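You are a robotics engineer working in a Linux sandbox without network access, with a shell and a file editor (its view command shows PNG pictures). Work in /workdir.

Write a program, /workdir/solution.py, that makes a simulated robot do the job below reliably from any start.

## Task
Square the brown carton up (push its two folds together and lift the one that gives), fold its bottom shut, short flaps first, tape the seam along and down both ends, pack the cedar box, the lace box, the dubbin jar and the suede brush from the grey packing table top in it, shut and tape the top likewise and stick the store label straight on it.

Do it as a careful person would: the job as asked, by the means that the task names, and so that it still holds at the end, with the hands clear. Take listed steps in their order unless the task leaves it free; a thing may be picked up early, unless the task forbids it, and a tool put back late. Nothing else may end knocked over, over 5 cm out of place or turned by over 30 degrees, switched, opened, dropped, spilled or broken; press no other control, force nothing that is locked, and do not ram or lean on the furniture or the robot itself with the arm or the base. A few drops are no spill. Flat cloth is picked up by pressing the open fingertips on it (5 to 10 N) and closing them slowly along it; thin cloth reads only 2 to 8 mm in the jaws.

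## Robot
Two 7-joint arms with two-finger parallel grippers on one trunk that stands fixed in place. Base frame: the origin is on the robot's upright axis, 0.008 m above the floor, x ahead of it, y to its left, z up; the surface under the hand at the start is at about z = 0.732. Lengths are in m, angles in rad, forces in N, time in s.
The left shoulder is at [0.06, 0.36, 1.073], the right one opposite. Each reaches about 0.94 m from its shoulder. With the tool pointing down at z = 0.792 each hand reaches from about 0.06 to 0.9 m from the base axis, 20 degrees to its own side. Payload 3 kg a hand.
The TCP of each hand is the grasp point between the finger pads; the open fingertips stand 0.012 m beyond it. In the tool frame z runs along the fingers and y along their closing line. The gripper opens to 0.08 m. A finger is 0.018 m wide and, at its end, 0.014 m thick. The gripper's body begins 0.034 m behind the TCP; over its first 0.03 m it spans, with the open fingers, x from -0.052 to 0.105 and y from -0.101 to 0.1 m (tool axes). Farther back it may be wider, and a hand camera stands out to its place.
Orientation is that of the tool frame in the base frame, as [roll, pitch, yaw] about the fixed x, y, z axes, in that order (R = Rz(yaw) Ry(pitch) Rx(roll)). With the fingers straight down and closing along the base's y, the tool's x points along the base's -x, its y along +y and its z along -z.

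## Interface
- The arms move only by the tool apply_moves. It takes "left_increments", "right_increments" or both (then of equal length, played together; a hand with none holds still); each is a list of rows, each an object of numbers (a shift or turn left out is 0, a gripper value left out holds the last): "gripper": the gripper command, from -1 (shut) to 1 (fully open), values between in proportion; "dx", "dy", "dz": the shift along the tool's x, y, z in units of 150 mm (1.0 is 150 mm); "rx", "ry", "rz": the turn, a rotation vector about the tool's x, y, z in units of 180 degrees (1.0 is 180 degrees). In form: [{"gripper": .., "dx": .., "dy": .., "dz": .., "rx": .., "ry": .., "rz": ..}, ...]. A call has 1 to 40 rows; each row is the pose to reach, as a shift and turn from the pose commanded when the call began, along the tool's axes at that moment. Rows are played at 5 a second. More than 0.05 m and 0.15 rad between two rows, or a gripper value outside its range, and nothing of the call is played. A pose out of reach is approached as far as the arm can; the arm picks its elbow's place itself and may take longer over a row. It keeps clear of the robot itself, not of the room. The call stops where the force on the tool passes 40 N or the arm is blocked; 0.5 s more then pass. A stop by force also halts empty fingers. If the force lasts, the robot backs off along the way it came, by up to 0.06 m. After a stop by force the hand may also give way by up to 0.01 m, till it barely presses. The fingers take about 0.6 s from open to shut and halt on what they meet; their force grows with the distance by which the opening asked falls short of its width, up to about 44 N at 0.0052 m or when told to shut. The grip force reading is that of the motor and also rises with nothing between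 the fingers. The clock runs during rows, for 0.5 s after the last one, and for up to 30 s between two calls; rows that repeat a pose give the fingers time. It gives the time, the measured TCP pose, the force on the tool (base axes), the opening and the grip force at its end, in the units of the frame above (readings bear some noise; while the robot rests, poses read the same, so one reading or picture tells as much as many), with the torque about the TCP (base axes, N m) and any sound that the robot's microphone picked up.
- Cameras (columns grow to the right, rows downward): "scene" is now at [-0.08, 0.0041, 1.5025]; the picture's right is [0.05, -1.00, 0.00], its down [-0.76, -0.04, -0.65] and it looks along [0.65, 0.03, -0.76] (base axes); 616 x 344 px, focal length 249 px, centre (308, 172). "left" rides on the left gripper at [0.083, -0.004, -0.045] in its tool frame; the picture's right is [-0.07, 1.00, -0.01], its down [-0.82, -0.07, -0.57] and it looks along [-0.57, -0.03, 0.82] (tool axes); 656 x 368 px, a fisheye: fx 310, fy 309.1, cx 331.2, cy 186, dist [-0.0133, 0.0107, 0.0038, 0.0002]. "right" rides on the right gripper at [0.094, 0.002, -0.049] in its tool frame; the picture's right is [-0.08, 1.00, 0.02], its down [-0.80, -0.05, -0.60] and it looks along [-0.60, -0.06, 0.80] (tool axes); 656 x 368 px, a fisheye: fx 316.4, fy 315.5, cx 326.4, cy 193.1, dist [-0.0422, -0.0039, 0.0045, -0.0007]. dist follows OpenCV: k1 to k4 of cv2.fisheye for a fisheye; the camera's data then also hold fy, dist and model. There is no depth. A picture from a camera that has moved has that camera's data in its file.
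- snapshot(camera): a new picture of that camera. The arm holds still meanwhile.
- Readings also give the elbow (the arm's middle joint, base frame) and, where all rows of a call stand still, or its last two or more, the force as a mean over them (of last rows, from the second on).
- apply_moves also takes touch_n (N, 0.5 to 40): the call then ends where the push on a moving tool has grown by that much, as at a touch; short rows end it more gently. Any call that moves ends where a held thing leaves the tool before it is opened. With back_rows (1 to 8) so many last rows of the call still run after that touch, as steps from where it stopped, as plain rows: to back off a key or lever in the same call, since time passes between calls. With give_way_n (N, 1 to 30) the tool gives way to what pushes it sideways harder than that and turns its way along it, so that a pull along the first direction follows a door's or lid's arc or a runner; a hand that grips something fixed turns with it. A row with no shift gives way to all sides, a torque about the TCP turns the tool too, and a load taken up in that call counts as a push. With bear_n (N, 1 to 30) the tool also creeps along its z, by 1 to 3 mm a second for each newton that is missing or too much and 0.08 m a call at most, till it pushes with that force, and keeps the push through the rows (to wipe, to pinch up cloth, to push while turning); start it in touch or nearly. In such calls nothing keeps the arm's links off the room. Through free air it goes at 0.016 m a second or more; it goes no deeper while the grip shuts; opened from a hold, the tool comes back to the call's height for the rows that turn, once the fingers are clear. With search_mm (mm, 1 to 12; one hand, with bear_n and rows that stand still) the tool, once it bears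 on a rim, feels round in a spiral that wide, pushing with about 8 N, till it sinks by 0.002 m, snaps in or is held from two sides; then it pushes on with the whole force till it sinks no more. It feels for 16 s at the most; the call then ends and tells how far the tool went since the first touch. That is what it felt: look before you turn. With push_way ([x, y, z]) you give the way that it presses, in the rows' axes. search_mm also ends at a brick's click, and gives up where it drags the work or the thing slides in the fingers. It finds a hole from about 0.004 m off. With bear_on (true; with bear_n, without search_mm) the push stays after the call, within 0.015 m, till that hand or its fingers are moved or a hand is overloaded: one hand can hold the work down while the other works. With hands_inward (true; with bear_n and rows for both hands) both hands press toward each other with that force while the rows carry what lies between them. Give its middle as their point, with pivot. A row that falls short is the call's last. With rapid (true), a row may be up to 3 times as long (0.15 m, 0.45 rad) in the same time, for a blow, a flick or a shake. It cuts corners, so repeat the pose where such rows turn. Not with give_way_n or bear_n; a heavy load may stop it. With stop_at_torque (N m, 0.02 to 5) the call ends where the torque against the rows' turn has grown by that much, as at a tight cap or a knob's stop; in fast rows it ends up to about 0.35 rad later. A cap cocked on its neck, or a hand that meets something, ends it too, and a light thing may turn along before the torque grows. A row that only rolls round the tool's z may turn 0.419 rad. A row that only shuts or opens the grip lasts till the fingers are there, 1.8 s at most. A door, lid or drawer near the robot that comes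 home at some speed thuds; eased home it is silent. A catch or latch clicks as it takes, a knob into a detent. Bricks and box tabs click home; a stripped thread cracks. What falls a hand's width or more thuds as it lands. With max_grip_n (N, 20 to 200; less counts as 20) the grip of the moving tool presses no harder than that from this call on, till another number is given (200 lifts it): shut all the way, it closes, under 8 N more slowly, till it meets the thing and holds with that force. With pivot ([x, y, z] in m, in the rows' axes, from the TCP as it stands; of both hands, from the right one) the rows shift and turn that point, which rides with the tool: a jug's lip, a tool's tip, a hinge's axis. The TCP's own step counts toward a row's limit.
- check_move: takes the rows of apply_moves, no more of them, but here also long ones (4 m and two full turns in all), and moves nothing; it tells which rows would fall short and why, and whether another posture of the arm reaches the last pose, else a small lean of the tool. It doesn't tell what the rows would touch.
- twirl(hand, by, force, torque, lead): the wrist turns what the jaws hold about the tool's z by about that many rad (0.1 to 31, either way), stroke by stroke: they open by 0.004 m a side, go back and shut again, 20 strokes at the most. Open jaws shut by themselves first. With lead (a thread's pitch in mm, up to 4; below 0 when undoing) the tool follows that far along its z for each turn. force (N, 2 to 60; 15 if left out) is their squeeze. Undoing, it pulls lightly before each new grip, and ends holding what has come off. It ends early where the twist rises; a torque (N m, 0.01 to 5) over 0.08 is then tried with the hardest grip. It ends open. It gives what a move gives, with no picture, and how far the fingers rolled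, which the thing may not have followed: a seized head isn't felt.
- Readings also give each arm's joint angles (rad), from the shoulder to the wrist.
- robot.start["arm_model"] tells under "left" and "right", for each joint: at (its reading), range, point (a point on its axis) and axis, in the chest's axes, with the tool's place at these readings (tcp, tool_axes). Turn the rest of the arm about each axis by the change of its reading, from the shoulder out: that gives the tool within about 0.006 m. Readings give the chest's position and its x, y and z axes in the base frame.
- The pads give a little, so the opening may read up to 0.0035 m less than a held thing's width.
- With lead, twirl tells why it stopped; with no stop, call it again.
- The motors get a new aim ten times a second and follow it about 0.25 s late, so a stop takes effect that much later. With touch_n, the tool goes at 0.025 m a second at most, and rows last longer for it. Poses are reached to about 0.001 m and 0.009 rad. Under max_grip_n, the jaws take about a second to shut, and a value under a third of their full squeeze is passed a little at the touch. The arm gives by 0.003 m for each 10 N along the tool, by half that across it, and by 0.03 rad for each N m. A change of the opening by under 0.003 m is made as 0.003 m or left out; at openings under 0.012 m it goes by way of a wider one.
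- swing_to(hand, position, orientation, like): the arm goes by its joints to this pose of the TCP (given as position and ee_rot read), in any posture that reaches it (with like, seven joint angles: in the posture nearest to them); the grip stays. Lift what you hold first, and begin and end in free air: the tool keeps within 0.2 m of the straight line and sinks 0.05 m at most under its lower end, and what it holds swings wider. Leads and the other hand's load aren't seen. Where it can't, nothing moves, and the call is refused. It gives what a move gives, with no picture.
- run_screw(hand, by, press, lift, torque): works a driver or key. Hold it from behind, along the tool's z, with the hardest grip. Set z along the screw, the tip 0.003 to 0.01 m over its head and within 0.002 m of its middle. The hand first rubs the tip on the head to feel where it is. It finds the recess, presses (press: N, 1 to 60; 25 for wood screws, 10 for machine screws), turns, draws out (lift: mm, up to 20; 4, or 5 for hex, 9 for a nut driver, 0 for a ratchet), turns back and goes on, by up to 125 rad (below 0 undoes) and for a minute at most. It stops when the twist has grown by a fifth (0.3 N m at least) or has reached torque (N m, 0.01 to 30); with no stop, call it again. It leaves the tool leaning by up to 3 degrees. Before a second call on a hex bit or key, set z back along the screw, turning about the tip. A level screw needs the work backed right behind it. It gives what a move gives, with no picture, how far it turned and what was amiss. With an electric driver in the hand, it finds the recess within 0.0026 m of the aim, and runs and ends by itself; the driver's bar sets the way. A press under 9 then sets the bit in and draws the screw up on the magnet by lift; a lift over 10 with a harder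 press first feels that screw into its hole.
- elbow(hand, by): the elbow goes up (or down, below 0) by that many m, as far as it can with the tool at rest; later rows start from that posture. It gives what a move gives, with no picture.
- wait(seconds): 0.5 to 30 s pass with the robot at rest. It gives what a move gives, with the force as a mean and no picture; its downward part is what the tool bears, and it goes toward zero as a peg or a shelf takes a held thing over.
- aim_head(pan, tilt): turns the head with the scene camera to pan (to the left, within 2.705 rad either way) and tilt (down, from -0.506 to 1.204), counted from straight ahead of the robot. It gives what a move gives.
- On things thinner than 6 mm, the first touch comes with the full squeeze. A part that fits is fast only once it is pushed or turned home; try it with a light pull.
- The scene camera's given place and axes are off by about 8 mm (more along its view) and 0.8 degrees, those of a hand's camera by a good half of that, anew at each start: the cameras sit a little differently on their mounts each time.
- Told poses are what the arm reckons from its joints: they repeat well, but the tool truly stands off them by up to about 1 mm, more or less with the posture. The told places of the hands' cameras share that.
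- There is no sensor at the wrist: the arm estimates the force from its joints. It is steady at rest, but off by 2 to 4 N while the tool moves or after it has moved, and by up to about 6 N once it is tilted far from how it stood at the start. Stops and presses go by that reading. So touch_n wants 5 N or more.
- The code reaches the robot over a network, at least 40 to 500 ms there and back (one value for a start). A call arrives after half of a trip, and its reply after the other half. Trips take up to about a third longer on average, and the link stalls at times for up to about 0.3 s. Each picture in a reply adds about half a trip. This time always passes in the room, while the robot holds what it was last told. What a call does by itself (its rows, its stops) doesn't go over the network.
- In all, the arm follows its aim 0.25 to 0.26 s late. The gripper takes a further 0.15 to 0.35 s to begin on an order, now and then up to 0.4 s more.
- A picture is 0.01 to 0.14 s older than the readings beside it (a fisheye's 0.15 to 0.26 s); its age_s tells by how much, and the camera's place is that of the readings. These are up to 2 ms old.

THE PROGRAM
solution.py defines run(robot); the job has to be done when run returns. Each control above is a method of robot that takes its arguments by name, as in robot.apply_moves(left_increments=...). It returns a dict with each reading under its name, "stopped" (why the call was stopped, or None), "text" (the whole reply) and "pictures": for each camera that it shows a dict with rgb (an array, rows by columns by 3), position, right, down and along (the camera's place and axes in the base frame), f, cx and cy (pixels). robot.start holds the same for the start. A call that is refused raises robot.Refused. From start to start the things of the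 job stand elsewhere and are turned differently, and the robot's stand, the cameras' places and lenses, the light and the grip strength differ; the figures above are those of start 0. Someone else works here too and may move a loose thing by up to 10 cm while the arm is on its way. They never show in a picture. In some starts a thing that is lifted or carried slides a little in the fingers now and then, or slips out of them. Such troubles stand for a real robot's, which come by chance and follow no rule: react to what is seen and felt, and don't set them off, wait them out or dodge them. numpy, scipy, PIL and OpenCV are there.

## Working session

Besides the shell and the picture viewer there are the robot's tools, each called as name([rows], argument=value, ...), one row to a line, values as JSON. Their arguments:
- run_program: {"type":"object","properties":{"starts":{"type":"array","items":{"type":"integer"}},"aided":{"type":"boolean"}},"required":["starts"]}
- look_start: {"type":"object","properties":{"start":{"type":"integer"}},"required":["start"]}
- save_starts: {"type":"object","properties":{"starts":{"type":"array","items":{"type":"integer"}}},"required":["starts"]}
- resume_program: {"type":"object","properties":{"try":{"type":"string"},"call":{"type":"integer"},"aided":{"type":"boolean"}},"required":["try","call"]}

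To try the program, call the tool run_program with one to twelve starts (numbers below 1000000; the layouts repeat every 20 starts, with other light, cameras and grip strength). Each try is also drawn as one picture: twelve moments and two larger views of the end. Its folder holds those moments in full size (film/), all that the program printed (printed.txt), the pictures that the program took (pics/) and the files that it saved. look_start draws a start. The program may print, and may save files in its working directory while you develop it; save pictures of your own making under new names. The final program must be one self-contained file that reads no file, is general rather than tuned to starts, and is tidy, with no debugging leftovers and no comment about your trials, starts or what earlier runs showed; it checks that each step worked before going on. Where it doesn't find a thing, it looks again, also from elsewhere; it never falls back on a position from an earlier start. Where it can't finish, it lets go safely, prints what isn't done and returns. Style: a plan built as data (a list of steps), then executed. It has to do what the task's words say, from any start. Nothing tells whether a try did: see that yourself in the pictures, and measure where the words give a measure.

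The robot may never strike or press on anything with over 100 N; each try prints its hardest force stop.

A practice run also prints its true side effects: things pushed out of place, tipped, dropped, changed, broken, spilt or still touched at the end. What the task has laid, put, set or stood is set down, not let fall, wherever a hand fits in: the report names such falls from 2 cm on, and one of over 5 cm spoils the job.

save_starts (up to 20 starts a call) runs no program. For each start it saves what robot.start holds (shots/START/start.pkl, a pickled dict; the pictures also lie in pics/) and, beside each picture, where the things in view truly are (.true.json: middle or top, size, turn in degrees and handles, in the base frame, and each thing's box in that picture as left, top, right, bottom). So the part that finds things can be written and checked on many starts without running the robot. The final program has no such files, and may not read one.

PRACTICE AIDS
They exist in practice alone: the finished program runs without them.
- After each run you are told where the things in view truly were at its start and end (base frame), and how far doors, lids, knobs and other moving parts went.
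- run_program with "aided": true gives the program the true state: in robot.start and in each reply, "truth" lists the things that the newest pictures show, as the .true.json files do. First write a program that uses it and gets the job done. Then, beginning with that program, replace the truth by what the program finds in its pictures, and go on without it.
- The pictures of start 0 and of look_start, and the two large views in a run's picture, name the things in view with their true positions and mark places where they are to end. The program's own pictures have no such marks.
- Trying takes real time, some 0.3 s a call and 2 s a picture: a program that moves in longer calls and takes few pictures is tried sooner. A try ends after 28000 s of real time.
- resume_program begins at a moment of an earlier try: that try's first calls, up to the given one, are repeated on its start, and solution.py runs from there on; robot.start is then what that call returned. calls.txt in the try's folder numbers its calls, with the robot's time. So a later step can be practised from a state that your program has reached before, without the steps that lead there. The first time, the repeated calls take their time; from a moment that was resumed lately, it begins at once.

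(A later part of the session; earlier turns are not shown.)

```bash
cd /workdir && sed -n 258,275p src/60_steps.py; for r in 115 118 111 114; do echo "== $r"; grep -B2 '^FAIL' runs/088_start$r/log.txt | cut -c1-230 | head -40; done
```

```text
    """Take the gun by its handle, with a finger braced against the roll, and rear it up. Returns how it sits in the fingers."""
    arms, things = bench.arms, bench.things
    feeder = solids_of(things, ['label'])

    def seat_at(place):
        gap = min(clearance(rearing_gun(spot.shifted(e), 0).world(hand_points(0.05)), feeder)
                  for spot in (place, bench.gun_place or place) for e in (-0.017, 0.004))
        return GUN_SEAT if gap > 0.006 else HIGH_GUN_SEAT

    def behind_roll(place):
        return rearing_gun(place.shifted(-0.017), 0, seat_at(place)).jaws(0.05)

    pick_up(bench, 'right', 'tape gun', behind_roll, (0.2, 0.1), (0.015, 0.03), 200)
    seat, place = seat_at(things['tape gun']), things['tape gun'].shifted(0.004)
    bench.gun_place = bench.gun_place or things['tape gun']
    arms.release('right', 0.027)
    arms.move('right', rearing_gun(place, 0, seat), step=0.003)
    arms.shut('right')
== 115
  #155 t296 L1343 l [0.48  0.064 0.932] F[-3 -2 18] w33.9 r* [ 0.482 -0.286  0.781] F[3 2 5] w50.0 
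  #156 t298 L1344 l [0.48  0.064 0.935] F[-1 -3  7] w34.7 r* [ 0.482 -0.287  0.781] F[ 2 -1  2] w22.0 stopped in row 5 (right hand): the force on the tool passed its limit at 40 N (the readings are from after the stop); the comman
FAIL Blocked('stopped in row 5 (right hand): the force on the tool passed its limit at 40 N (the readings are from after the stop); the commanded pose is now the measured one') [1957, 1658, 1554, 1344, 371, 354, 347, 342]
--
  #237 t397 L1341 l [0.479 0.063 0.932] F[-2  1 19] w33.9 r* [ 0.5   -0.199  1.15 ] F[0 0 0] w79.8 
FIND tape gun [ 0.59  -0.322  2.368] [1.77 0.33] [ 4. 15.]
FAIL Trouble('the tape gun does not stay where it is seen') [1957, 1658, 1554, 1341, 1268]
--
  #312 t488 L1341 l [0.471 0.063 0.932] F[-2  1 19] w34.7 r* [ 0.5  -0.2   1.15] F[1 0 1] w79.8 
FIND tape gun [ 0.589 -0.322  2.504] [1.76 0.33] [ 3. 15.]
FAIL Trouble('the tape gun does not stay where it is seen') [1957, 1658, 1554, 1341, 1268]
--
  #384 t575 L1341 l [0.469 0.064 0.932] F[-2  1 19] w34.3 r* [ 0.5   -0.199  1.15 ] F[1 1 3] w79.8 
FIND tape gun [ 0.574 -0.313  9.156] [1.42 0.39] [-12.  24.]
FAIL Trouble('the tape gun does not stay where it is seen') [1957, 1658, 1554, 1341, 1268]
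--
  #467 t672 L1341 l [0.465 0.062 0.932] F[-3  2 20] w34.7 r* [ 0.5   -0.2    1.151] F[1 3 0] w79.8 
FIND tape gun [ 0.573 -0.313  9.132] [1.43 0.39] [-13.  24.]
FAIL Trouble('the tape gun does not stay where it is seen') [1957, 1658, 1554, 1341, 1268]
--
  #549 t769 L1341 l [0.461 0.064 0.932] F[-1  1 18] w35.0 r* [ 0.5  -0.2   1.15] F[1 1 3] w79.8 
FIND tape gun [ 0.59  -0.322  2.428] [1.77 0.34] [ 4. 15.]
FAIL Trouble('the tape gun does not stay where it is seen') [1957, 1658, 1554, 1341, 1268]
== 118
  #65 t114 L1443 l* [0.477 0.496 0.747] F[-1 17  1] w0.0 r* [0.474 0.113 0.815] F[ -2 -16   2] w0.0 
  #66 t118 L1445 l* [0.477 0.501 0.748] F[0 1 2] w0.0 r* [0.472 0.09  0.753] F[-2  2  1] w0.0 
FAIL Trouble('the fold does not give') [1957, 1446]
--
  #81 t139 L1443 l* [0.478 0.497 0.747] F[ 0 21  0] w0.0 r* [0.476 0.114 0.813] F[ -2 -20   5] w0.0 
  #82 t143 L1445 l* [0.478 0.502 0.748] F[0 0 2] w0.0 r* [0.473 0.092 0.753] F[0 2 0] w0.0 
FAIL Trouble('the fold does not give') [1957, 1446]
--
  #503 t899 L1810 l* [0.48  0.169 0.851] F[-8  0 14] w0.0 r [0.422 0.141 0.861] F[ 4 -2 17] w0.3 
  #504 t900 L1811 l [0.481 0.169 0.852] F[-1  0  4] w0.7 r* [0.421 0.141 0.867] F[-2 -1  5] w12.6 stopped in row 3 (left hand): the force on the tool passed its limit at 40 N (the readings are from after the stop); the commanded p
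FAIL Blocked('stopped in row 3 (left hand): the force on the tool passed its limit at 40 N (the readings are from after the stop); the commanded pose is now the measured one') [1957, 1811, 1796, 347, 342]
--
  #531 t934 L1759 l [0.493 0.446 1.061] F[-3  1  0] w80.1 r* [ 0.5   -0.199  1.15 ] F[ 0  0 -1] w79.8 
FIND label none
FAIL Trouble('the label is nowhere to be seen') [1957, 1790, 1759, 1267, 1249]
--
  #556 t962 L1759 l [0.493 0.446 1.062] F[0 0 2] w80.1 r* [ 0.501 -0.2    1.151] F[-1 -1  0] w79.8 
FIND label none
FAIL Trouble('the label is nowhere to be seen') [1957, 1790, 1759, 1267, 1249]
--
  #578 t986 L1759 l [0.493 0.446 1.062] F[0 0 2] w80.1 r* [ 0.499 -0.2    1.15 ] F[-1  1  0] w79.8 
FIND label none
FAIL Trouble('the label is nowhere to be seen') [1957, 1790, 1759, 1267, 1249]
--
  #601 t1012 L1759 l [0.493 0.446 1.062] F[-1 -1  0] w80.1 r* [ 0.5  -0.2   1.15] F[ 0  0 -1] w79.8 
FIND label none
FAIL Trouble('the label is nowhere to be seen') [1957, 1790, 1759, 1267, 1249]
--
  #624 t1038 L1759 l [0.493 0.446 1.062] F[-1 -1  0] w80.1 r* [ 0.5   -0.199  1.15 ] F[0 1 0] w79.8 
FIND label none
FAIL Trouble('the label is nowhere to be seen') [1957, 1790, 1759, 1267, 1249]
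== 111
  #146 t250 L1567 l [0.48  0.059 0.936] F[-3  1 18] w33.8 r* [0.673 0.077 1.226] F[ 2  0 -2] w22.0 
  #147 t252 L1568 l [0.48  0.059 0.936] F[-3  1 18] w33.8 r* [0.673 0.078 1.212] F[1 0 0] w22.0 stopped in row 5 (right hand): the force on the tool changed by as much as was asked; the commanded pose now lies on the row's line, a
FAIL Trouble('the gun has slid in the fingers') [1957, 1660, 1611, 65]
--
  #213 t370 L1628 l [0.535 0.049 0.936] F[-1 -1 18] w60.7 r* [0.218 0.08  1.002] F[-3  1 -4] w23.2 J5:0.09  heard: rip
ROLL 18 aim [-114.6   -6. ] give [-2.7 -1.5]
FAIL Trouble('the roller does not bear on the carton') [1957, 1660, 1628, 1606, 65]
--
GUN in hand [0.25  0.279 0.144] tilt 90
FIND tape gun none
FAIL Trouble('the tape gun is nowhere to be seen') [1957, 1658, 1554, 1341, 1267, 1249]
--
  #279 t462 L1341 l [0.491 0.047 0.936] F[-4  2 17] w35.5 r* [ 0.5  -0.2   1.15] F[ 3 -1 -1] w79.7 
FIND tape gun none
FAIL Trouble('the tape gun is nowhere to be seen') [1957, 1658, 1554, 1341, 1267, 1249]
--
  #308 t492 L1341 l [0.491 0.048 0.936] F[-3  1 19] w35.1 r* [ 0.5   -0.201  1.149] F[1 0 1] w79.7 
FIND tape gun none
FAIL Trouble('the tape gun is nowhere to be seen') [1957, 1658, 1554, 1341, 1267, 1249]
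--
  #336 t521 L1341 l [0.49  0.049 0.936] F[-2  2 18] w35.3 r* [ 0.5  -0.2   1.15] F[ 0 -1  1] w79.7 
FIND tape gun none
FAIL Trouble('the tape gun is nowhere to be seen') [1957, 1658, 1554, 1341, 1267, 1249]
== 114
  #185 t343 L1659 l [0.499 0.065 0.929] F[-4  1 19] w34.8 r* [ 0.517 -0.364  1.024] F[-1 -1 -7] w22.1 
  #186 t345 L1610 l [0.499 0.065 0.929] F[-1  0 17] w34.8 r* [ 0.626 -0.207  1.137] F[-2  0 -3] w0.0 stopped in row 6 (right hand): the held thing left the tool; the commanded pose is now the measured one heard: thud
FAIL Slipped('the right hand is empty') [1957, 1660, 1610, 347, 334, 381]
--
  #224 t419 L1561 l [0.494 0.064 0.928] F[ 1  2 17] w35.4 r* [ 0.768 -0.075  0.848] F[-1 -1 -2] w22.1 
  #225 t426 L1561 l [0.494 0.064 0.928] F[ 1  2 18] w35.4 r* [ 0.86  -0.061  0.923] F[-2  0 -7] w22.1  right hand out of reach, approached as far as the arm can: row 30 (row 30: the arm is stretched; short by 0.006 m and 0.035 rad
FAIL Blocked('out of reach') [1957, 1658, 1561, 347, 342]
--
  #422 t826 L1706 l [ 0.415 -0.168  1.025] F[-1  1 -3] w51.7 r* [ 0.464 -0.311  1.109] F[ 0  1 -1] w79.6  right hand out of reach, approached as far as the arm can: row 7 (row 7: the arm would meet the other arm; short by 0.017 m 
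CARTON upright [0.548 0.08 ] 1.3 92.6 [-50   0 -48   0] agr 0.95 | true  
FAIL Blocked('out of reach') [1957, 1747, 1706, 1928, 1273, 1206, 342]
--
  #439 t853 L1706 l [ 0.416 -0.163  1.025] F[ 2  7 -2] w51.2 r* [ 0.493 -0.254  1.094] F[-4 -6  0] w79.6  right hand out of reach, approached as far as the arm can: row 9 (row 9: the arm would meet the other arm; short by 0.005 m 
CARTON upright [0.548 0.08 ] 1.3 92.6 [-50   0 -48   0] agr 0.95 | true  
FAIL Blocked('out of reach') [1957, 1747, 1706, 1928, 1273, 1206, 342]
--
  #456 t879 L1706 l [ 0.424 -0.185  1.034] F[ 0  2 -1] w49.4 r* [ 0.462 -0.312  1.109] F[ 0 -1 -1] w79.6  right hand out of reach, approached as far as the arm can: row 7 (row 7: the arm would meet the other arm; short by 0.018 m 
CARTON upright [0.548 0.08 ] 1.3 92.6 [-50   0 -48   0] agr 0.95 | true  
FAIL Blocked('out of reach') [1957, 1747, 1706, 1928, 1273, 1206, 342]
--
  #476 t912 L1706 l [ 0.413 -0.172  1.03 ] F[-1 -1 -1] w51.5 r* [ 0.463 -0.312  1.109] F[ 0  1 -3] w79.6  right hand out of reach, approached as far as the arm can: row 7 (row 7: the arm would meet the other arm; short by 0.015 m 
CARTON upright [0.548 0.08 ] 1.3 92.6 [-50   0 -48   0] agr 0.95 | true  
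FAIL Blocked('out of reach') [1957, 1747, 1706, 1928, 1273, 1206, 342]
--
  #492 t933 L1706 l [ 0.42  -0.163  1.027] F[ 1  1 -2] w52.0 r* [ 0.469 -0.302  1.105] F[-1  1 -2] w79.6  right hand out of reach, approached as far as the arm can: row 7 (row 7: the arm would meet the other arm; short by 0.005 m 
CARTON upright [0.548 0.08 ] 1.3 92.6 [-50   0 -48   0] agr 0.95 | true  
FAIL Blocked('out of reach') [1957, 1747, 1706, 1928, 1273, 1206, 342]
--
  #508 t958 L1706 l [ 0.42  -0.172  1.027] F[-1  0 -1] w51.7 r* [ 0.465 -0.306  1.108] F[ 0  1 -1] w79.6  right hand out of reach, approached as far as the arm can: row 7 (row 7: the arm would meet the other arm; short by 0.009 m 
CARTON upright [0.548 0.08 ] 1.3 92.6 [-50   0 -48   0] agr 0.95 | true  
FAIL Blocked('out of reach') [1957, 1747, 1706, 1928, 1273, 1206, 342]
```

```bash
cd /workdir && cat dev/tg.py dev/rl.sh dev/sh.py; ls runs/088_start115; python3 dev/tg.py 088_start115 | head -30
```

```text
exec(open('/workdir/dev/d.py').read())
last=None
for r in recs(sys.argv[1]):
    g=r['truth'].get(sys.argv[2] if len(sys.argv)>2 else 'red tape gun')
    if g:
        s=(np.round(g['centre'],3).tolist(),g['yaw'],g['tilt'])
        if s!=last: print(r['call'],*s)
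        last=s
#!/bin/bash
# rl.sh run from to : log lines between two call numbers, right hand only
awk -v a=$2 -v b=$3 '/^  #/{n=substr($1,2)+0} n>=a && n<=b' runs/$1/log.txt | sed -E 's/ l\*? \[[^]]*\] F\[[^]]*\] w[0-9.]+//' | cut -c1-${4:-170}
"""sh.py run cols cam slice [x0 x1 y0 y1] : recorded pictures"""
exec(open('/workdir/dev/d.py').read())
a=sys.argv[1:]; R=[r for r in recs(a[0]) if r['cam'][0] in a[2]]; R=eval(f'R[{a[3]}]') if ':' in a[3] else [r for r in R if r['call'] in eval(f'[{a[3]}]')]
x0,x1,y0,y1=map(int,a[4:8]) if len(a)>4 else (0,999,0,999); print([r['call'] for r in R])
save([r['pic']['rgb'][y0:y1,x0:x1] for r in R],cols=int(a[1]))
calls.txt
film
film.png
log.txt
pics
printed.txt
rec.pkl
solution.py
states.pkl
6 [0.526, -0.265, 0.77] 5.0 0
157 [0.525, -0.264, 0.77] 6.0 0
165 [0.586, -0.337, 0.789] 12.0 122
```

```bash
cd /workdir && dev/rl.sh 088_start115 146 170 260; python3 dev/sh.py 088_start115 2 r '153,157,158,159,160,161,162,163,164,165,166,167'
```

```text
  #146 t281 L1654 r [ 0.499 -0.371  1.148] F[2 1 1] w80.1 
  #147 t283 L1655 r [ 0.499 -0.371  1.148] F[2 1 1] w80.1 
  #148 t285 L1656 r [ 0.499 -0.371  1.148] F[2 1 1] w80.1 
  #149 t287 L1657 r [ 0.499 -0.371  1.148] F[2 1 1] w80.1 
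  #150 t289 L1341 r* [ 0.482 -0.286  0.981] F[2 1 2] w80.1 
FIND tape gun [ 0.527 -0.265  5.764] [2.71 0.81] [1. 0.]
  #152 t291 L1341 r* [ 0.482 -0.286  0.88 ] F[1 2 1] w80.1 
FIND tape gun [ 0.525 -0.266  5.733] [2.74 0.52] [-1. -1.]
  #154 t293 L1342 r* [ 0.481 -0.287  0.816] F[1 0 2] w50.0 
  #155 t296 L1343 r* [ 0.482 -0.286  0.781] F[3 2 5] w50.0 
  #156 t298 L1344 r* [ 0.482 -0.287  0.781] F[ 2 -1  2] w22.0 stopped in row 5 (right hand): the force on the tool passed its limit at 40 N (the readings are from after the stop); the commanded pose is now the me
FAIL Blocked('stopped in row 5 (right hand): the force on the tool passed its limit at 40 N (the readings are from after the stop); the commanded pose is now the measured one') [1957, 1658, 1554, 1344, 371, 354, 347, 342]
  #160 t301 L0 r [ 0.481 -0.287  0.781] F[0 1 2] w22.0 
  #161 t302 L0 r* [ 0.481 -0.287  0.822] F[ 2  2 -4] w22.0 
  #162 t304 L0 r [ 0.481 -0.287  0.821] F[ 2  1 -2] w22.0 
  #163 t306 L0 r* [ 0.481 -0.287  1.09 ] F[ 1  2 -3] w22.0 
STEP 8 tape the bottom @163
  #164 t310 L1652 r* [ 0.543 -0.16   1.07 ] F[1 0 2] w79.8  heard: thud
CARTON on flaps [0.541 0.069] 3.8 86.6 [54 90 53 90] agr 0.79 0.64 | true [0.54  0.066 0.867] yaw 4.0 tilt 90 bbf=53 bw=92 fbf=53 lbf=89 lw=88 rbf=89 rw=88
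  #168 t315 L1653 r* [ 0.5  -0.37  1.15] F[1 3 1] w79.8 
  #169 t316 L1654 r [ 0.5   -0.37   1.151] F[2 2 1] w79.8 
  #170 t318 L1655 r [ 0.5  -0.37  1.15] F[3 2 1] w79.8 
[153, 158, 166]
```

View /tmp/a.png

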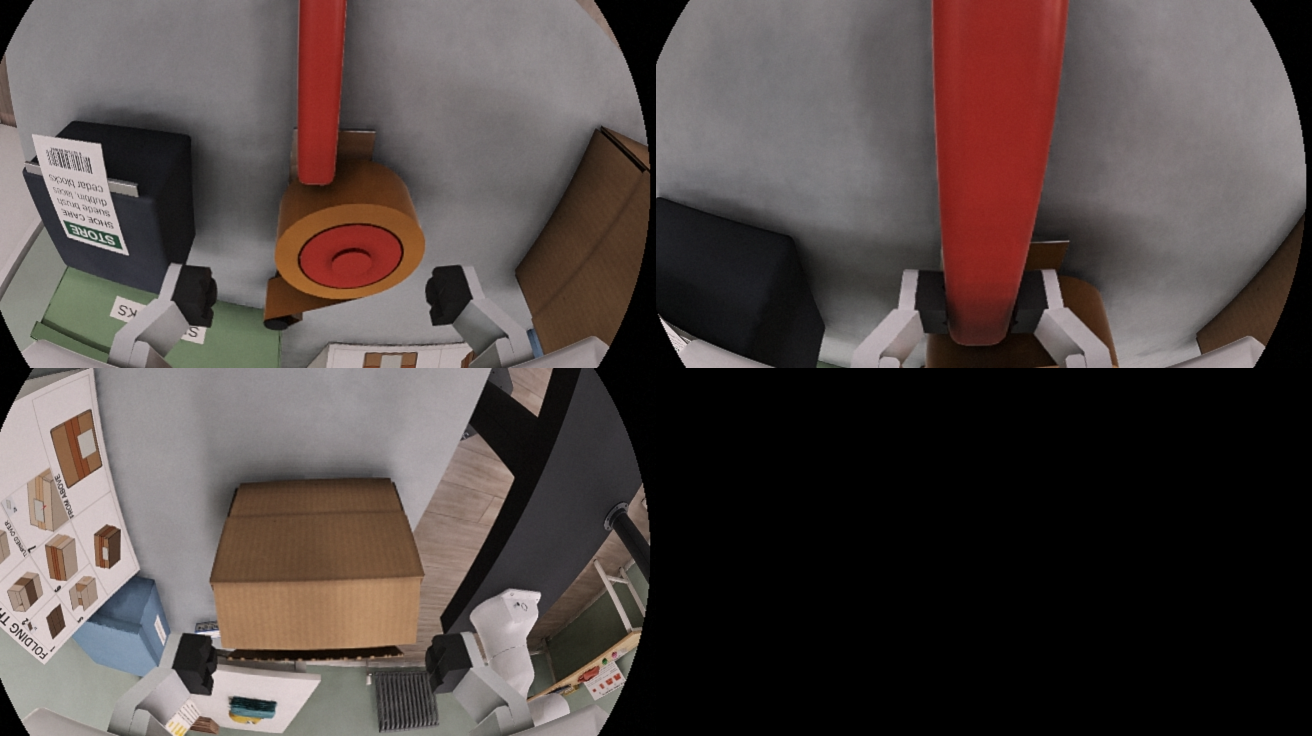

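```bash
cd /workdir && grep -H "passed its limit" runs/0[6-8]*/log.txt | sed -E 's/runs\///; s/\/log.txt//; s/\(the readings.*//; s/the force on the tool passed its limit//' | cut -c1-200 | tail -50
```

```text
075_start113:  #79 t134 L1308 l* [0.425 0.328 0.757] F[-1  0  2] w0.0 r* [ 0.438 -0.049  0.841] F[0 0 1] w0.0 stopped in row 11 (right hand):  at 42 N 
075_start113:FAIL Blocked('stopped in row 11 (right hand):  at 42 N 
075_start113:  #95 t159 L1308 l* [0.425 0.333 0.758] F[-1 -1  1] w0.0 r* [ 0.438 -0.043  0.845] F[1 0 1] w10.0 stopped in row 12 (right hand):  at 44 N 
075_start113:FAIL Blocked('stopped in row 12 (right hand):  at 44 N 
075_start116:  #49 t101 L1308 l* [0.567 0.253 0.762] F[2 1 0] w0.0 r* [ 0.51  -0.116  0.866] F[-2 -5  1] w9.1 stopped in row 15 (right hand):  at 42 N 
075_start116:FAIL Blocked('stopped in row 15 (right hand):  at 42 N 
075_start116:  #65 t128 L1308 l* [0.571 0.277 0.761] F[ 2  3 -2] w0.0 r* [ 0.515 -0.095  0.862] F[ 0 -4  1] w9.9 stopped in row 14 (right hand):  at 43 N 
075_start116:FAIL Blocked('stopped in row 14 (right hand):  at 43 N 
075_start116:  #81 t156 L1308 l* [0.578 0.29  0.761] F[ 0  3 -1] w0.0 r* [ 0.522 -0.08   0.865] F[-1 -5  0] w0.0 stopped in row 14 (right hand):  at 42 N 
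075_start116:FAIL Blocked('stopped in row 14 (right hand):  at 42 N 
075_start117:  #61 t114 L1308 l* [0.457 0.341 0.753] F[-1  4 -1] w0.0 r* [ 0.477 -0.034  0.851] F[ 0 -4  3] w5.8 stopped in row 13 (right hand):  at 43 N 
075_start117:FAIL Blocked('stopped in row 13 (right hand):  at 43 N 
075_start117:  #77 t136 L1308 l* [0.456 0.351 0.753] F[-1  3 -1] w0.0 r* [ 0.48  -0.026  0.848] F[ 0 -3  2] w3.7 stopped in row 13 (right hand):  at 43 N 
075_start117:FAIL Blocked('stopped in row 13 (right hand):  at 43 N 
075_start117:  #93 t159 L1308 l* [0.456 0.359 0.753] F[-2  4 -1] w0.0 r* [ 0.479 -0.017  0.85 ] F[-1 -4  3] w0.0 stopped in row 14 (right hand):  at 45 N 
075_start117:FAIL Blocked('stopped in row 14 (right hand):  at 45 N 
076_start113:  #115 t202 L1744 l* [0.428 0.317 0.758] F[0 1 1] w0.0 r* [ 0.436 -0.087  0.764] F[-1  0  1] w0.0 stopped in row 4 (left hand):  at 40 N 
076_start113:FAIL Blocked('stopped in row 4 (left hand):  at 40 N 
076_start113:  #127 t217 L1744 l* [0.426 0.316 0.757] F[0 0 2] w0.0 r* [ 0.435 -0.086  0.76 ] F[ 0  0 -1] w0.0 stopped in row 4 (left hand):  at 40 N 
076_start113:FAIL Blocked('stopped in row 4 (left hand):  at 40 N 
076_start113:  #195 t333 L1744 l* [0.43  0.308 0.758] F[0 1 1] w0.0 r* [ 0.428 -0.086  0.763] F[1 0 1] w0.0 stopped in row 8 (left hand):  at 57 N 
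076_start113:FAIL Blocked('stopped in row 8 (left hand):  at 57 N 
083_start118:  #84 t160 L1464 l [0.48 0.62 1.15] F[1 0 1] w79.8 r* [0.583 0.2   0.998] F[-2  2  1] w3.2 stopped in row 4 (right hand):  at 41 N 
083_start118:FAIL Blocked('stopped in row 4 (right hand):  at 41 N 
084_start111:  #224 t396 L0 l* [0.598 0.077 0.966] F[1 1 0] w35.3 r [ 0.399 -0.025  0.948] F[ 0 -1  2] w79.9 stopped in row 3 (left hand):  at 46 N 
084_start111:  #291 t536 L0 l* [0.595 0.08  0.969] F[-1  1 -1] w35.5 r [ 0.399 -0.025  0.948] F[-1  0  1] w79.9 stopped in row 3 (left hand):  at 58 N 
084_start118:  #154 t267 L1335 l [0.453 0.174 0.926] F[0 1 6] w35.3 r* [0.577 0.014 0.877] F[-1  0  2] w80.1 stopped in row 5 (right hand):  at 60 N 
084_start118:FAIL Blocked('stopped in row 5 (right hand):  at 60 N 
084_start118:  #174 t296 L1335 l [0.45  0.171 0.926] F[-2  1  9] w35.0 r* [0.577 0.014 0.876] F[-2  0  3] w80.1 stopped in row 5 (right hand):  at 56 N 
084_start118:FAIL Blocked('stopped in row 5 (right hand):  at 56 N 
084_start118:  #194 t324 L1335 l [0.448 0.17  0.927] F[0 0 9] w35.0 r* [0.578 0.014 0.877] F[-2  1  1] w80.1 stopped in row 5 (right hand):  at 52 N 
084_start118:FAIL Blocked('stopped in row 5 (right hand):  at 52 N 
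084_start118:  #215 t354 L1335 l [0.445 0.17  0.926] F[0 2 6] w35.0 r* [0.577 0.014 0.876] F[0 0 1] w80.1 stopped in row 5 (right hand):  at 61 N 
084_start118:FAIL Blocked('stopped in row 5 (right hand):  at 61 N 
084_start118:  #235 t381 L1335 l [0.442 0.171 0.926] F[1 0 6] w35.3 r* [0.577 0.013 0.876] F[-1 -1  2] w80.1 stopped in row 5 (right hand):  at 51 N 
084_start118:FAIL Blocked('stopped in row 5 (right hand):  at 51 N 
084_start118:  #255 t408 L1335 l [0.44  0.169 0.926] F[2 0 7] w35.0 r* [0.577 0.013 0.877] F[-2 -1  2] w80.1 stopped in row 5 (right hand):  at 61 N 
084_start118:FAIL Blocked('stopped in row 5 (right hand):  at 61 N 
086_start103:  #223 t439 L1575 l [0.508 0.399 1.075] F[ 1 -1  0] w80.0 r* [ 0.623 -0.132  0.786] F[0 1 0] w21.8 stopped in row 7 (right hand):  at 40 N 
086_start103:FAIL Blocked('stopped in row 7 (right hand):  at 40 N 
087_start106:  #48 t79 L1438 l* [0.589 0.273 0.763] F[-1  1  0] w0.0 r* [ 0.533 -0.136  0.785] F[ 1 -1  3] w6.5 stopped in row 6 (right hand):  at 50 N 
087_start106:FAIL Blocked('stopped in row 6 (right hand):  at 50 N 
087_start106:  #61 t93 L1438 l* [0.586 0.274 0.762] F[-1  2  0] w0.0 r* [ 0.535 -0.133  0.783] F[2 0 4] w0.8 stopped in row 6 (right hand):  at 49 N 
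087_start106:FAIL Blocked('stopped in row 6 (right hand):  at 49 N 
087_start106:  #75 t109 L1439 l* [0.583 0.268 0.75 ] F[-1  3  0] w0.0 r* [ 0.538 -0.128  0.763] F[-1  0  1] w9.7 stopped in row 7 (right hand):  at 46 N 
087_start106:FAIL Blocked('stopped in row 7 (right hand):  at 46 N 
088_start115:  #156 t298 L1344 l [0.48  0.064 0.935] F[-1 -3  7] w34.7 r* [ 0.482 -0.287  0.781] F[ 2 -1  2] w22.0 stopped in row 5 (right hand):  at 40 N 
088_start115:FAIL Blocked('stopped in row 5 (right hand):  at 40 N 
088_start118:  #504 t900 L1811 l [0.481 0.169 0.852] F[-1  0  4] w0.7 r* [0.421 0.141 0.867] F[-2 -1  5] w12.6 stopped in row 3 (left hand):  at 40 N 
088_start118:FAIL Blocked('stopped in row 3 (left hand):  at 40 N 
```

```bash
cd /workdir && awk '/^  #/{n=substr($1,2)+0} n>=140 && n<=225' runs/088_start111/log.txt | cut -c1-200 | grep -v '^FIND' | sed -E 's/the force on the tool changed by as much as was asked.*/touch/' | head -130
```

```text
  #140 t234 L1557 l [0.48  0.059 0.936] F[-3  1 18] w33.8 r* [ 0.498 -0.208  0.778] F[ 0 -1  0] w27.0 
  #141 t236 L1558 l [0.48  0.059 0.936] F[-4  1 19] w33.8 r* [ 0.519 -0.214  0.778] F[ 0 -1  0] w27.0 
  #142 t238 L1559 l [0.48  0.059 0.936] F[-3  1 18] w33.8 r* [ 0.519 -0.214  0.778] F[ 0 -1  0] w22.0 
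  #143 t245 L1561 l [0.48  0.059 0.936] F[-4  2 18] w33.8 r* [ 0.516 -0.214  0.933] F[ 2  1 -4] w22.0 
  #144 t246 L1659 l [0.48  0.059 0.936] F[-2  0 17] w33.8 r* [ 0.516 -0.213  1.033] F[2 1 2] w24.8 
  #145 t249 L1610 l [0.48  0.059 0.936] F[-3  0 18] w33.8 r* [ 0.692 -0.092  1.226] F[ 2  0 -4] w22.0 
  #146 t250 L1567 l [0.48  0.059 0.936] F[-3  1 18] w33.8 r* [0.673 0.077 1.226] F[ 2  0 -2] w22.0 
  #147 t252 L1568 l [0.48  0.059 0.936] F[-3  1 18] w33.8 r* [0.673 0.078 1.212] F[1 0 0] w22.0 stopped in row 5 (right hand): touch
FAIL Trouble('the gun has slid in the fingers') [1957, 1660, 1611, 65]
GUN in hand [-0.135  0.017  0.006] tilt 90
  #151 t254 L0 l* [0.474 0.06  0.968] F[-1  0  0] w34.9 r [0.674 0.078 1.213] F[2 1 2] w22.0 
  #152 t257 L1567 l [0.474 0.059 0.968] F[0 0 3] w35.1 r* [ 0.518 -0.215  1.042] F[ 2  1 -3] w22.0  heard: rip
  #153 t258 L1568 l [0.474 0.059 0.969] F[-1  0  2] w35.1 r* [ 0.519 -0.216  1.028] F[ 0  1 -3] w22.0 stopped in row 5 (right hand): touch
  #154 t267 L1576 l [0.474 0.059 0.969] F[-2  2  4] w35.1 r* [ 0.421 -0.185  0.875] F[ 0 -1 -1] w22.0 
  #155 t269 L1576 l [0.474 0.059 0.969] F[-2  1  4] w35.1 r* [ 0.42  -0.184  0.787] F[ 2 -1  0] w22.0 
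  #156 t271 L1577 l [0.474 0.059 0.969] F[-2  0  3] w35.1 r* [ 0.421 -0.185  0.779] F[0 0 5] w22.0 
  #157 t273 L1578 l [0.474 0.059 0.969] F[-2  1  3] w35.1 r* [ 0.421 -0.185  0.779] F[0 1 1] w50.0 
  #158 t274 L1580 l [0.474 0.059 0.969] F[-2  1  3] w35.1 r* [ 0.411 -0.182  0.778] F[ 2  0 -2] w50.0 
  #159 t276 L1581 l [0.474 0.059 0.969] F[-1  2  3] w35.1 r* [ 0.411 -0.183  1.034] F[1 0 0] w50.0 
  #160 t277 L0 l [0.474 0.059 0.969] F[0 0 2] w35.1 r* [ 0.411 -0.183  1.075] F[1 0 0] w50.0 
  #161 t279 L0 l* [0.474 0.06  1.092] F[ 0 -2  0] w34.9 r [ 0.411 -0.183  1.074] F[0 1 0] w50.0 
  #162 t280 L0 l [0.474 0.06  1.091] F[-1 -2  0] w34.9 r* [ 0.411 -0.183  1.095] F[1 0 0] w50.0 
STEP 8 tape the bottom @162
  #163 t284 L1652 l* [0.543 0.296 1.074] F[-1 -2  1] w79.7 r* [ 0.543 -0.163  1.075] F[ 2 -1  0] w79.9 
  #167 t285 L1652 l [0.543 0.296 1.074] F[ 1 -1  1] w79.7 r [ 0.543 -0.163  1.074] F[2 0 0] w79.9 
CARTON on flaps [0.484 0.06 ] -5.2 86.5 [54 90 53 90] agr 0.40 0.32 0.76 0.65 | true [0.485 0.061 0.871] yaw -6.0 tilt 90 bbf=53 bw=92 fbf=53 lbf=89 lw=88 rbf=89 rw=88
  #168 t289 L1653 l* [0.421 0.065 1.037] F[-1 -1  2] w79.7 r* [ 0.5   -0.369  1.15 ] F[1 1 0] w79.9 
  #169 t290 L1654 l* [0.421 0.064 0.997] F[-1  1  1] w79.7 r [ 0.5  -0.37  1.15] F[1 0 1] w79.9 
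  #170 t292 L1655 l* [0.421 0.064 0.945] F[0 0 6] w34.9 r [ 0.5  -0.37  1.15] F[2 0 0] w79.9 
  #171 t293 L1656 l* [0.421 0.064 0.937] F[ 4 -1 10] w34.0 r [ 0.5  -0.37  1.15] F[1 0 0] w79.9 
  #172 t295 L1657 l* [0.421 0.064 0.936] F[-2  0 18] w34.0 r [ 0.5  -0.37  1.15] F[1 0 0] w79.9 
  #173 t298 L1341 l [0.421 0.063 0.936] F[-2 -1 18] w34.0 r* [ 0.499 -0.209  0.977] F[0 0 1] w79.9 
  #175 t299 L1341 l [0.421 0.063 0.936] F[-3 -1 18] w34.0 r* [ 0.502 -0.209  0.876] F[ 0 -1  2] w79.9 
  #177 t301 L1342 l [0.421 0.063 0.936] F[-3 -1 19] w34.0 r* [ 0.501 -0.208  0.813] F[1 1 0] w50.0 
  #178 t302 L1343 l [0.421 0.063 0.936] F[-2 -1 18] w34.0 r* [ 0.501 -0.208  0.777] F[1 0 1] w50.0 
  #179 t305 L1344 l [0.421 0.063 0.936] F[-2  0 19] w34.0 r* [ 0.501 -0.208  0.778] F[2 0 1] w22.0 
  #180 t306 L1557 l [0.421 0.063 0.936] F[-2  0 18] w34.0 r* [ 0.501 -0.208  0.778] F[1 0 1] w27.0 
  #181 t308 L1558 l [0.421 0.063 0.936] F[-2  0 19] w34.0 r* [ 0.521 -0.214  0.777] F[-1  1  0] w27.0 
  #182 t310 L1559 l [0.421 0.063 0.936] F[-2  0 19] w34.0 r* [ 0.521 -0.214  0.777] F[0 0 1] w22.0 
  #183 t318 L1561 l [0.421 0.063 0.936] F[-2  0 18] w34.0 r* [ 0.518 -0.212  0.931] F[ 1  1 -3] w22.0 
  #184 t319 L1659 l [0.421 0.064 0.936] F[-1  0 17] w34.0 r* [ 0.517 -0.213  1.032] F[ 3  1 -5] w22.0 
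  #185 t321 L1610 l [0.421 0.064 0.936] F[-1 -1 16] w34.0 r* [ 0.598 -0.125  1.226] F[ 1  0 -5] w22.0 
  #186 t323 L1567 l [0.421 0.064 0.936] F[ 0  0 17] w34.0 r* [0.613 0.045 1.225] F[ 1  1 -3] w22.0 
  #187 t328 L1568 l [0.421 0.063 0.936] F[ 0  0 17] w34.0 r* [0.613 0.044 1.115] F[ 2  2 -3] w22.0 
  #188 t330 L1612 l [0.421 0.063 0.936] F[-2 -2 17] w34.0 r* [0.649 0.041 1.04 ] F[ 1  2 -4] w22.0 
ROLL 88 aim [140. -55.] give [-0.3  0. ]
GUN in hand [-0.028  0.018  0.003] tilt 91
  #191 t331 L1614 l [0.421 0.063 0.936] F[-2 -1 17] w34.0 r* [0.645 0.042 1.04 ] F[ 2  0 -5] w22.0 
ROLL 88 aim [136. -55.] give [-0.4  0.5]
  #192 t332 L1614 l [0.421 0.063 0.936] F[-2 -1 18] w34.0 r* [0.635 0.042 1.04 ] F[ 5 -1 -4] w22.0 
ROLL 88 aim [125. -55.] give [2.7 0.2]
  #193 t333 L1614 l [0.421 0.063 0.936] F[-2 -1 18] w34.0 r* [0.63  0.042 1.041] F[ 7  0 -4] w22.3 
ROLL 88 aim [118.7 -55. ] give [5.1 0.5]
  #194 t334 L1614 l [0.421 0.063 0.936] F[-2 -1 18] w34.0 r* [0.626 0.043 1.041] F[ 7  0 -4] w22.5 
ROLL 88 aim [114.8 -55. ] give [5.6 0.1]
  #195 t335 L1614 l [0.421 0.063 0.936] F[-2 -1 18] w34.0 r* [0.623 0.043 1.04 ] F[ 8  0 -2] w22.9 
ROLL 88 aim [111.5 -55. ] give [ 6.  -0.2]
  #196 t339 L1615 l [0.421 0.063 0.936] F[-1 -1 17] w34.0 r* [0.628 0.043 1.12 ] F[ 1  0 -5] w22.0  heard: rip, rip
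ROLL 88 aim [118.5  24.5] give [-0.2  0.5]
  #197 t340 L1616 l [0.421 0.063 0.936] F[-2 -1 17] w34.0 r* [0.62  0.043 1.117] F[ 2  1 -4] w22.0 
ROLL 88 aim [109.5  22.5] give [ 0.2 -0. ]
  #198 t341 L1616 l [0.421 0.064 0.936] F[-2  0 17] w34.0 r* [0.619 0.044 1.107] F[ 1  1 -2] w22.0 
ROLL 88 aim [109.5  11.5] give [-0.8  0.4]
  #199 t343 L1616 l [0.421 0.064 0.936] F[-1 -1 17] w34.2 r* [0.62  0.044 1.107] F[ 2  0 10] w22.0  heard: rip
ROLL 88 aim [109.5   7. ] give [-0.4  4.9]
  #200 t345 L1617 l [0.421 0.063 0.936] F[-2 -1 19] w34.2 r* [0.53  0.052 1.105] F[4 0 8] w22.1  heard: rip, rip
ROLL 88 aim [20.  7.] give [-0.7  3.5]
  #201 t346 L1618 l* [0.421 0.065 0.958] F[-1  1  0] w35.5 r [0.53  0.053 1.105] F[3 0 8] w22.1 
  #202 t348 L1619 l* [0.438 0.264 1.008] F[ 0  0 -1] w35.5 r [0.53  0.053 1.105] F[3 0 9] w22.1 
  #203 t353 L1621 l [0.439 0.264 1.008] F[1 2 3] w35.5 r* [0.333 0.07  1.106] F[ 2  1 -5] w22.0  heard: rip, rip, rip
ROLL 70 aim [-123.5   11. ] give [-1.2 -0.4]
  #204 t355 L1623 l [0.438 0.264 1.008] F[1 1 1] w35.5 r* [0.2   0.082 1.019] F[ 2  2 -4] w22.0 J5:0.01 
ROLL 18 aim [-134.    12.5] give [-1.4 -1.7]
  #205 t360 L1624 l* [0.534 0.049 0.961] F[-1  1  1] w60.5 r [0.2   0.082 1.02 ] F[ 2  1 -2] w22.0 J5:0.01 
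  #206 t361 L1625 l* [0.534 0.049 0.936] F[1 0 2] w60.5 r [0.201 0.082 1.02 ] F[ 2  1 -2] w22.0 J5:0.01 
  #207 t363 L1626 l* [0.534 0.049 0.936] F[-4  0 18] w60.7 r [0.2   0.082 1.02 ] F[ 2  1 -2] w22.0 J5:0.01 
  #208 t364 L1627 l [0.534 0.049 0.936] F[-4  0 18] w60.7 r* [0.196 0.082 1.001] F[ 2  1 -1] w22.0 J5:0.01 
ROLL 18 aim [-138.   -6.] give [-0.8 -0.8]
  #209 t365 L1628 l [0.534 0.049 0.936] F[-3  0 17] w60.7 r* [0.197 0.082 1.001] F[ 2  1 -3] w22.0 J5:0.02 
ROLL 18 aim [-136.   -6.] give [-1.6 -0.9]
  #210 t366 L1628 l [0.534 0.049 0.936] F[-3  0 18] w60.7 r* [0.209 0.082 1.001] F[ 0  2 -4] w22.0 J5:0.05 
ROLL 18 aim [-125.   -6.] give [-1.4 -1.3]
  #211 t368 L1628 l [0.535 0.049 0.936] F[-1 -1 18] w60.7 r* [0.213 0.081 1.002] F[-4  1 -4] w22.3 J5:0.07  heard: rip
ROLL 18 aim [-119.6   -6. ] give [-3.2 -1.4]
  #212 t369 L1628 l [0.535 0.049 0.936] F[-1 -1 18] w60.7 r* [0.215 0.08  1.002] F[-5  2 -3] w22.9 J5:0.08 
ROLL 18 aim [-117.   -6.] give [-3.4 -1.8]
  #213 t370 L1628 l [0.535 0.049 0.936] F[-1 -1 18] w60.7 r* [0.218 0.08  1.002] F[-3  1 -4] w23.2 J5:0.09  heard: rip
ROLL 18 aim [-114.6   -6. ] give [-2.7 -1.5]
FAIL Trouble('the roller does not bear on the carton') [1957, 1660, 1628, 1606, 65]
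GUN in hand [-0.03   0.015  0.004] tilt 90
  #217 t371 L0 l* [0.534 0.055 0.966] F[ 1  0 -1] w60.5 r [0.22  0.08  1.001] F[ 1  0 -4] w23.2 J5:0.09 
  #218 t373 L0 l [0.535 0.055 0.966] F[ 3 -1  1] w60.5 r* [0.22  0.08  1.185] F[ 2  2 -3] w23.2  heard: snap
  #219 t374 L1567 l [0.538 0.059 0.967] F[-1  0  0] w60.5 r* [0.252 0.041 1.163] F[ 1  1 -6] w22.0 stopped in row 3 (left hand): the arm was blocked; the commanded pose is now the measured one
  #220 t375 L0 l* [0.538 0.059 1.092] F[ 0 -2 -1] w60.5 r [0.252 0.041 1.163] F[ 2  0 -5] w22.0 
STEP 8 tape the bottom @220
  #221 t381 L1652 l* [0.484 0.29  1.074] F[ 2 -1 -2] w79.9 r* [ 0.484 -0.17   1.075] F[0 0 0] w79.7  heard: thud
GUN in hand [-0.234  0.233  0.111] tilt 90
  #225 t383 L1652 l [0.484 0.29  1.074] F[ 2 -1 -1] w79.9 r [ 0.484 -0.17   1.074] F[ 1 -1  2] w79.7 
CARTON on flaps [0.555 0.06 ] 9.2 86.1 [90 90 90 90] agr 0.26 0.23 0.64 0.79 | true [0.555 0.059 0.871] yaw 8.0 tilt 90 bbf=90 bw=92 fbf=90 lbf=90 lw=88 rbf=90 rw=88
```

```bash
cd /workdir && cat dev/d.py | head -40; cat dev/ov.py | head -120; grep -H "^FAIL \(Slipped\|Trouble('the gun has slid\)" runs/0[7-8]*/log.txt | sed -E 's/runs\///; s/\/log.txt//' | cut -c1-110
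```

```text
"""offline access to src + recordings"""
import glob, pickle, sys, os, shutil
from PIL import Image
exec(''.join(open(f).read() for f in sorted(glob.glob('/workdir/src/[0-7]*.py'))))
np.set_printoptions(precision=4, suppress=True, linewidth=200)
def keep():
    for f in glob.glob('/workdir/runs/*/rec.pkl'):
        shutil.move(f, '/workdir/data/' + f.split('/')[-2] + '.pkl')
def recs(name):
    keep(); R = pickle.load(open(sorted(glob.glob(f'/workdir/data/{name}*.pkl'))[0], 'rb'))
    for r in R:
        if 'pic' in r: r['pic']['rgb'] = cv2.imdecode(r['pic']['rgb'], 1)
    return R
def save(ims, f='/tmp/a.png', cols=None):
    cols = cols or len(ims); w = max(i.shape[1] for i in ims); h = max(i.shape[0] for i in ims)
    W = np.zeros((h * ((len(ims) + cols - 1) // cols), w * cols, 3), np.uint8)
    for i, im in enumerate(ims):
        im = np.clip(im, 0, 255); W[(i // cols) * h:(i // cols) * h + im.shape[0], (i % cols) * w:(i % cols) * w + im.shape[1]] = im if im.ndim == 3 else im[..., None]
    Image.fromarray(W).save(f)
import json
def shot(k):
    S = pickle.load(open(f'/workdir/shots/{k}/start.pkl', 'rb')); T = {}
    for c in ('right', 'left', 'scene'):
        d = json.load(open(f'/workdir/shots/{k}/pics/000_{c}.true.json'))
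        for x in (d if isinstance(d, list) else d.get('things', d)): T[x['name']] = x
    return [dict(tag='park', cam=c, pic=S['pictures'][c], truth=T, tool=None if c == 'scene' else (np.array(S[c + '_position']), Rotation.from_euler('xyz', S[c + '_ee_rot']).as_matrix(), 0.08)) for c in ('left', 'right', 'scene')]
def views(R):
    E = {c: Camera(np.array([.003, .005]) * (1 + (c == 'scene'))) for c in ('left', 'right', 'scene')}
    V = [View(E[r['cam']], r['pic'], r['tool'] and Pose(*r['tool'])) for r in R]
    for v, r in zip(V, R): v.name = r['cam']; v.raw = r['pic']['rgb'].astype(np.float32)
    return V
def alltruth(R): return {k: v for r in R for k, v in r['truth'].items()}
def true_flat(T):
    zt = T['red tape gun']['foot_top_z'][0]
    l, k = np.array(T['brown carton left wall']['centre']), np.array(T['brown carton back wall']['centre']); u = unit((k - l) * [1, 1, 0]); c = l + 0.11 * u; c[2] = zt
    return Place(c, heading(u))
def draw(v, solids, screens=(), im=None, sc=2, col=(0,255,255)):
    if im is None: im=cv2.resize(v.raw,None,fx=sc,fy=sc,interpolation=cv2.INTER_CUBIC).clip(0,255).astype(np.uint8)
    a,b,sh=edge_samples(solids,0.006); C=np.vstack([s.reshape(-1,3) for s in solids]); P=C[a]+sh*(C[b]-C[a]); ch,n=outline(v,solids,P,C[b]-C[a])
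    for p in (v.pixels(P[ch])+.5)*sc-.5: cv2.circle(im,tuple(int(round(x)) for x in p),1,col,-1)


# ---- dev overlay
import pickle, base64, traceback, time
np.set_printoptions(precision=3, suppress=True, linewidth=200)
REC, TRUE, STATES, LOG, QS = [], {}, {}, [], []
def truth(o):
    t = o.get('truth', [])
    if isinstance(t, dict): t = t.get('things', t)
    return {x['name']: x for x in t}
def TL(): return TRUE.get('store label', dict(centre=[0, 0, 0], yaw=0, foot_top_z=0))
def log(*a): LOG.append(' '.join(map(str, a)))
LIM = {'left': [[-2.86234, 2.86234], [-1.72788, 1.72788], [-2.86234, 2.86234], [0.10472, 3.03687], [-2.86234, 2.86234], [-0.57596, 3.12414], [-3.64774, 2.07694]], 'right': [[-2.86234, 2.86234], [-1.72788, 1.72788], [-2.86234, 2.86234], [0.10472, 3.03687], [-2.86234, 2.86234], [-0.57596, 3.12414], [-3.64774, 2.07694]]}
class Dev: calls = CALLS0; step = -1
_call, _look, _fit, _find = Arms.call, Bench.look, Bench.see_carton, Bench.find
def jm(arms, h):
    q = np.array(arms.readings[h + '_joint angles']); lim = np.array(LIM[h]); m = np.minimum(q - lim[:, 0], lim[:, 1] - q)
    return f' J{m.argmin() + 1}:{m.min():.2f}' if m.min() < 0.15 else ''
def call(self, control, **kw):
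    o = _call(self, control, **kw); Dev.calls += 1
    if control not in ('snapshot', 'check_move'):
        QS.append((Dev.calls, [(o[h + '_joint angles'], o[h + '_position'], o[h + '_ee_rot']) for h in HANDS]))
        fr = [f for f in traceback.extract_stack() if f.name in STEPNAMES]
        log(f"  #{Dev.calls} t{o['time_s']:.0f} L{fr[-1].lineno if fr else 0}", *[f"{h[0]}{'*' if h + '_increments' in kw else ''} {self.pose(h).p} F{self.force(h).round().astype(int)} w{self.width(h) * 1000:.1f}{jm(self, h)}" for h in HANDS], (o['stopped'] or '')[:150], *[l[:160] for l in o['text'].split('\n') if 'heard' in l or 'out of reach' in l])
    return o
def look(self, *names):
    V = []
    for c in names or self.cameras:
        V += _look(self, c); o = self.arms.readings; p = dict(o['pictures'][c]); p['rgb'] = cv2.imencode('.png', np.ascontiguousarray(p['rgb']))[1]; t = truth(o)
        REC.append(dict(tag=Dev.step, call=Dev.calls, cam=c, pic=p, tool=V[-1].tool and tuple(V[-1].tool), truth=t)); TRUE.update({k: {**v, 'call': Dev.calls} for k, v in t.items()})
    g = TRUE.get('red tape gun')
    if self.arms.holds['right'] and self.arms.holds['right'][0] == 0.015 and g: p = self.arms.pose('right'); log('GUN in hand', p.R.T @ (g['centre'] - p.p), 'tilt', g['tilt'])
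    return V
def true_carton():
    d = {k[13:]: v for k, v in TRUE.items() if k.startswith('brown carton') and v['call'] > Dev.calls - 3}; s = ''
    for a, b in (('left wall', 'right wall'), ('', 'back wall')):
        if a in d and b in d: s = f"{(np.array(d[a]['centre']) + d[b]['centre']) / 2}"
    if '' in d: s += f" yaw {d['']['yaw']} tilt {d['']['tilt']}"
    return s + ' ' + ' '.join(f"{''.join(w[0] for w in k.split())}={v['now']:.0f}" for k, v in sorted(d.items()) if abs(v.get('now', 0)) > 1.5)
def see_carton(self, *a, **k):
    try: return _fit(self, *a, **k)
    finally:
        c = max(self.fits, key=lambda f: f.agreement).values
        log(f'CARTON {c.stance} {c.place.origin[:2]} {c.place.yaw:.1f} {c.angle:.1f} {np.round(c.flaps).astype(int)} agr', *[f'{f.agreement:.2f}' for f in self.fits], '| true', true_carton())
def find_(self, name, views, near=None):
    p = _find(self, name, views, near); t = TRUE.get({'tape gun': 'red tape gun', 'label': 'store label'}.get(name, name))
    log('FIND', name, *(['none'] if p is None else [p.values[[0, 1, 3]], np.round(p.info, 2), t and ((p.origin - t['centre'])[:2] * 1000).round()])); return p
Arms.call, Bench.look, Bench.see_carton, Bench.find = call, look, see_carton, find_
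def enc(x):
    if isinstance(x, Place): return ('P', x.values.tolist())
    if isinstance(x, Camera): return ('K', {k: enc(v) for k, v in vars(x).items()})
    if isinstance(x, Pose): return ('O', [enc(v) for v in x])
    if isinstance(x, Carton): return ('C', [enc(v) for v in x])
    if isinstance(x, dict): return ('D', {k: enc(v) for k, v in x.items()})
    if isinstance(x, np.ndarray): return ('A', x.tolist())
    return ('V', x)
def dec(x):
    k, v = x
    if k == 'K': c = Camera((0, 0)); vars(c).update({a: dec(b) for a, b in v.items()}); return c
    return {'P': lambda: Place(v[:3], v[3]), 'O': lambda: Pose(*map(dec, v)), 'C': lambda: Carton(*map(dec, v)), 'D': lambda: {a: dec(b) for a, b in v.items()}, 'A': lambda: np.array(v), 'V': lambda: v}[k]()
_init, _run = Bench.__init__, run
def init(self, robot):
    _init(self, robot); Dev.bench = self
    if STATE: vars(self).update(dec(pickle.loads(base64.b64decode(STATE))))
Bench.__init__ = init
def snapshot_state(bench): return (Dev.calls, enc({k: v for k, v in vars(bench).items() if k not in ('arms', 'fits', 'views', 'bites')}))
def wrapped(i, step):
    def do(bench, *a):
        Dev.step = i; STATES.setdefault(i, snapshot_state(bench)); log(f'STEP {i} {step.what} @{Dev.calls}')
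        try: r = step.do(bench, *a)
        except Exception as x: log('FAIL', repr(x)[:200], [f.lineno for f in traceback.extract_tb(x.__traceback__)]); bench.look(); raise
        STATES[i + 1] = snapshot_state(bench); return r
    return step._replace(do=do)
PLAN = [wrapped(i, s) for i, s in enumerate(PLAN)][FIRST:LAST]
def run(robot):
    try: _run(robot)
    except Exception as x:
        if not isinstance(x, Trouble): print(traceback.format_exc()[-700:])
        Dev.bench.look()
    finally:
        STATES['end'] = snapshot_state(Dev.bench); STATES['q'] = QS
        pickle.dump(REC, open('rec.pkl', 'wb')); pickle.dump(STATES, open('states.pkl', 'wb')); open('log.txt', 'w').write('\n'.join(LOG) + '\n')
075_start110:FAIL Slipped('the left hand is empty') [1719, 1511, 1091, 323, 363]
083_start111:FAIL Slipped('the right hand is empty') [1870, 1608, 1546, 348, 335, 382]
083_start111:FAIL Slipped('the right hand is empty') [1870, 1608, 1546, 348, 335, 382]
084_start114:FAIL Slipped('the right hand is empty') [1930, 1633, 1554, 348, 335, 382]
086_start103:FAIL Slipped('the right hand is empty') [1954, 1655, 1558, 347, 334, 381]
087_start102:FAIL Slipped('the left hand is empty') [1959, 1749, 1707, 1221, 334, 381]
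088_start103:FAIL Slipped('the left hand is empty') [1957, 1747, 1705, 1223, 334, 381]
088_start111:FAIL Trouble('the gun has slid in the fingers') [1957, 1660, 1611, 65]
088_start113:FAIL Slipped('the left hand is empty') [1957, 1747, 1705, 1223, 334, 381]
088_start113:FAIL Slipped('the left hand is empty') [1957, 1747, 1705, 1223, 334, 381]
088_start113:FAIL Slipped('the left hand is empty') [1957, 1747, 1705, 1223, 334, 381]
088_start114:FAIL Slipped('the right hand is empty') [1957, 1660, 1610, 347, 334, 381]
```

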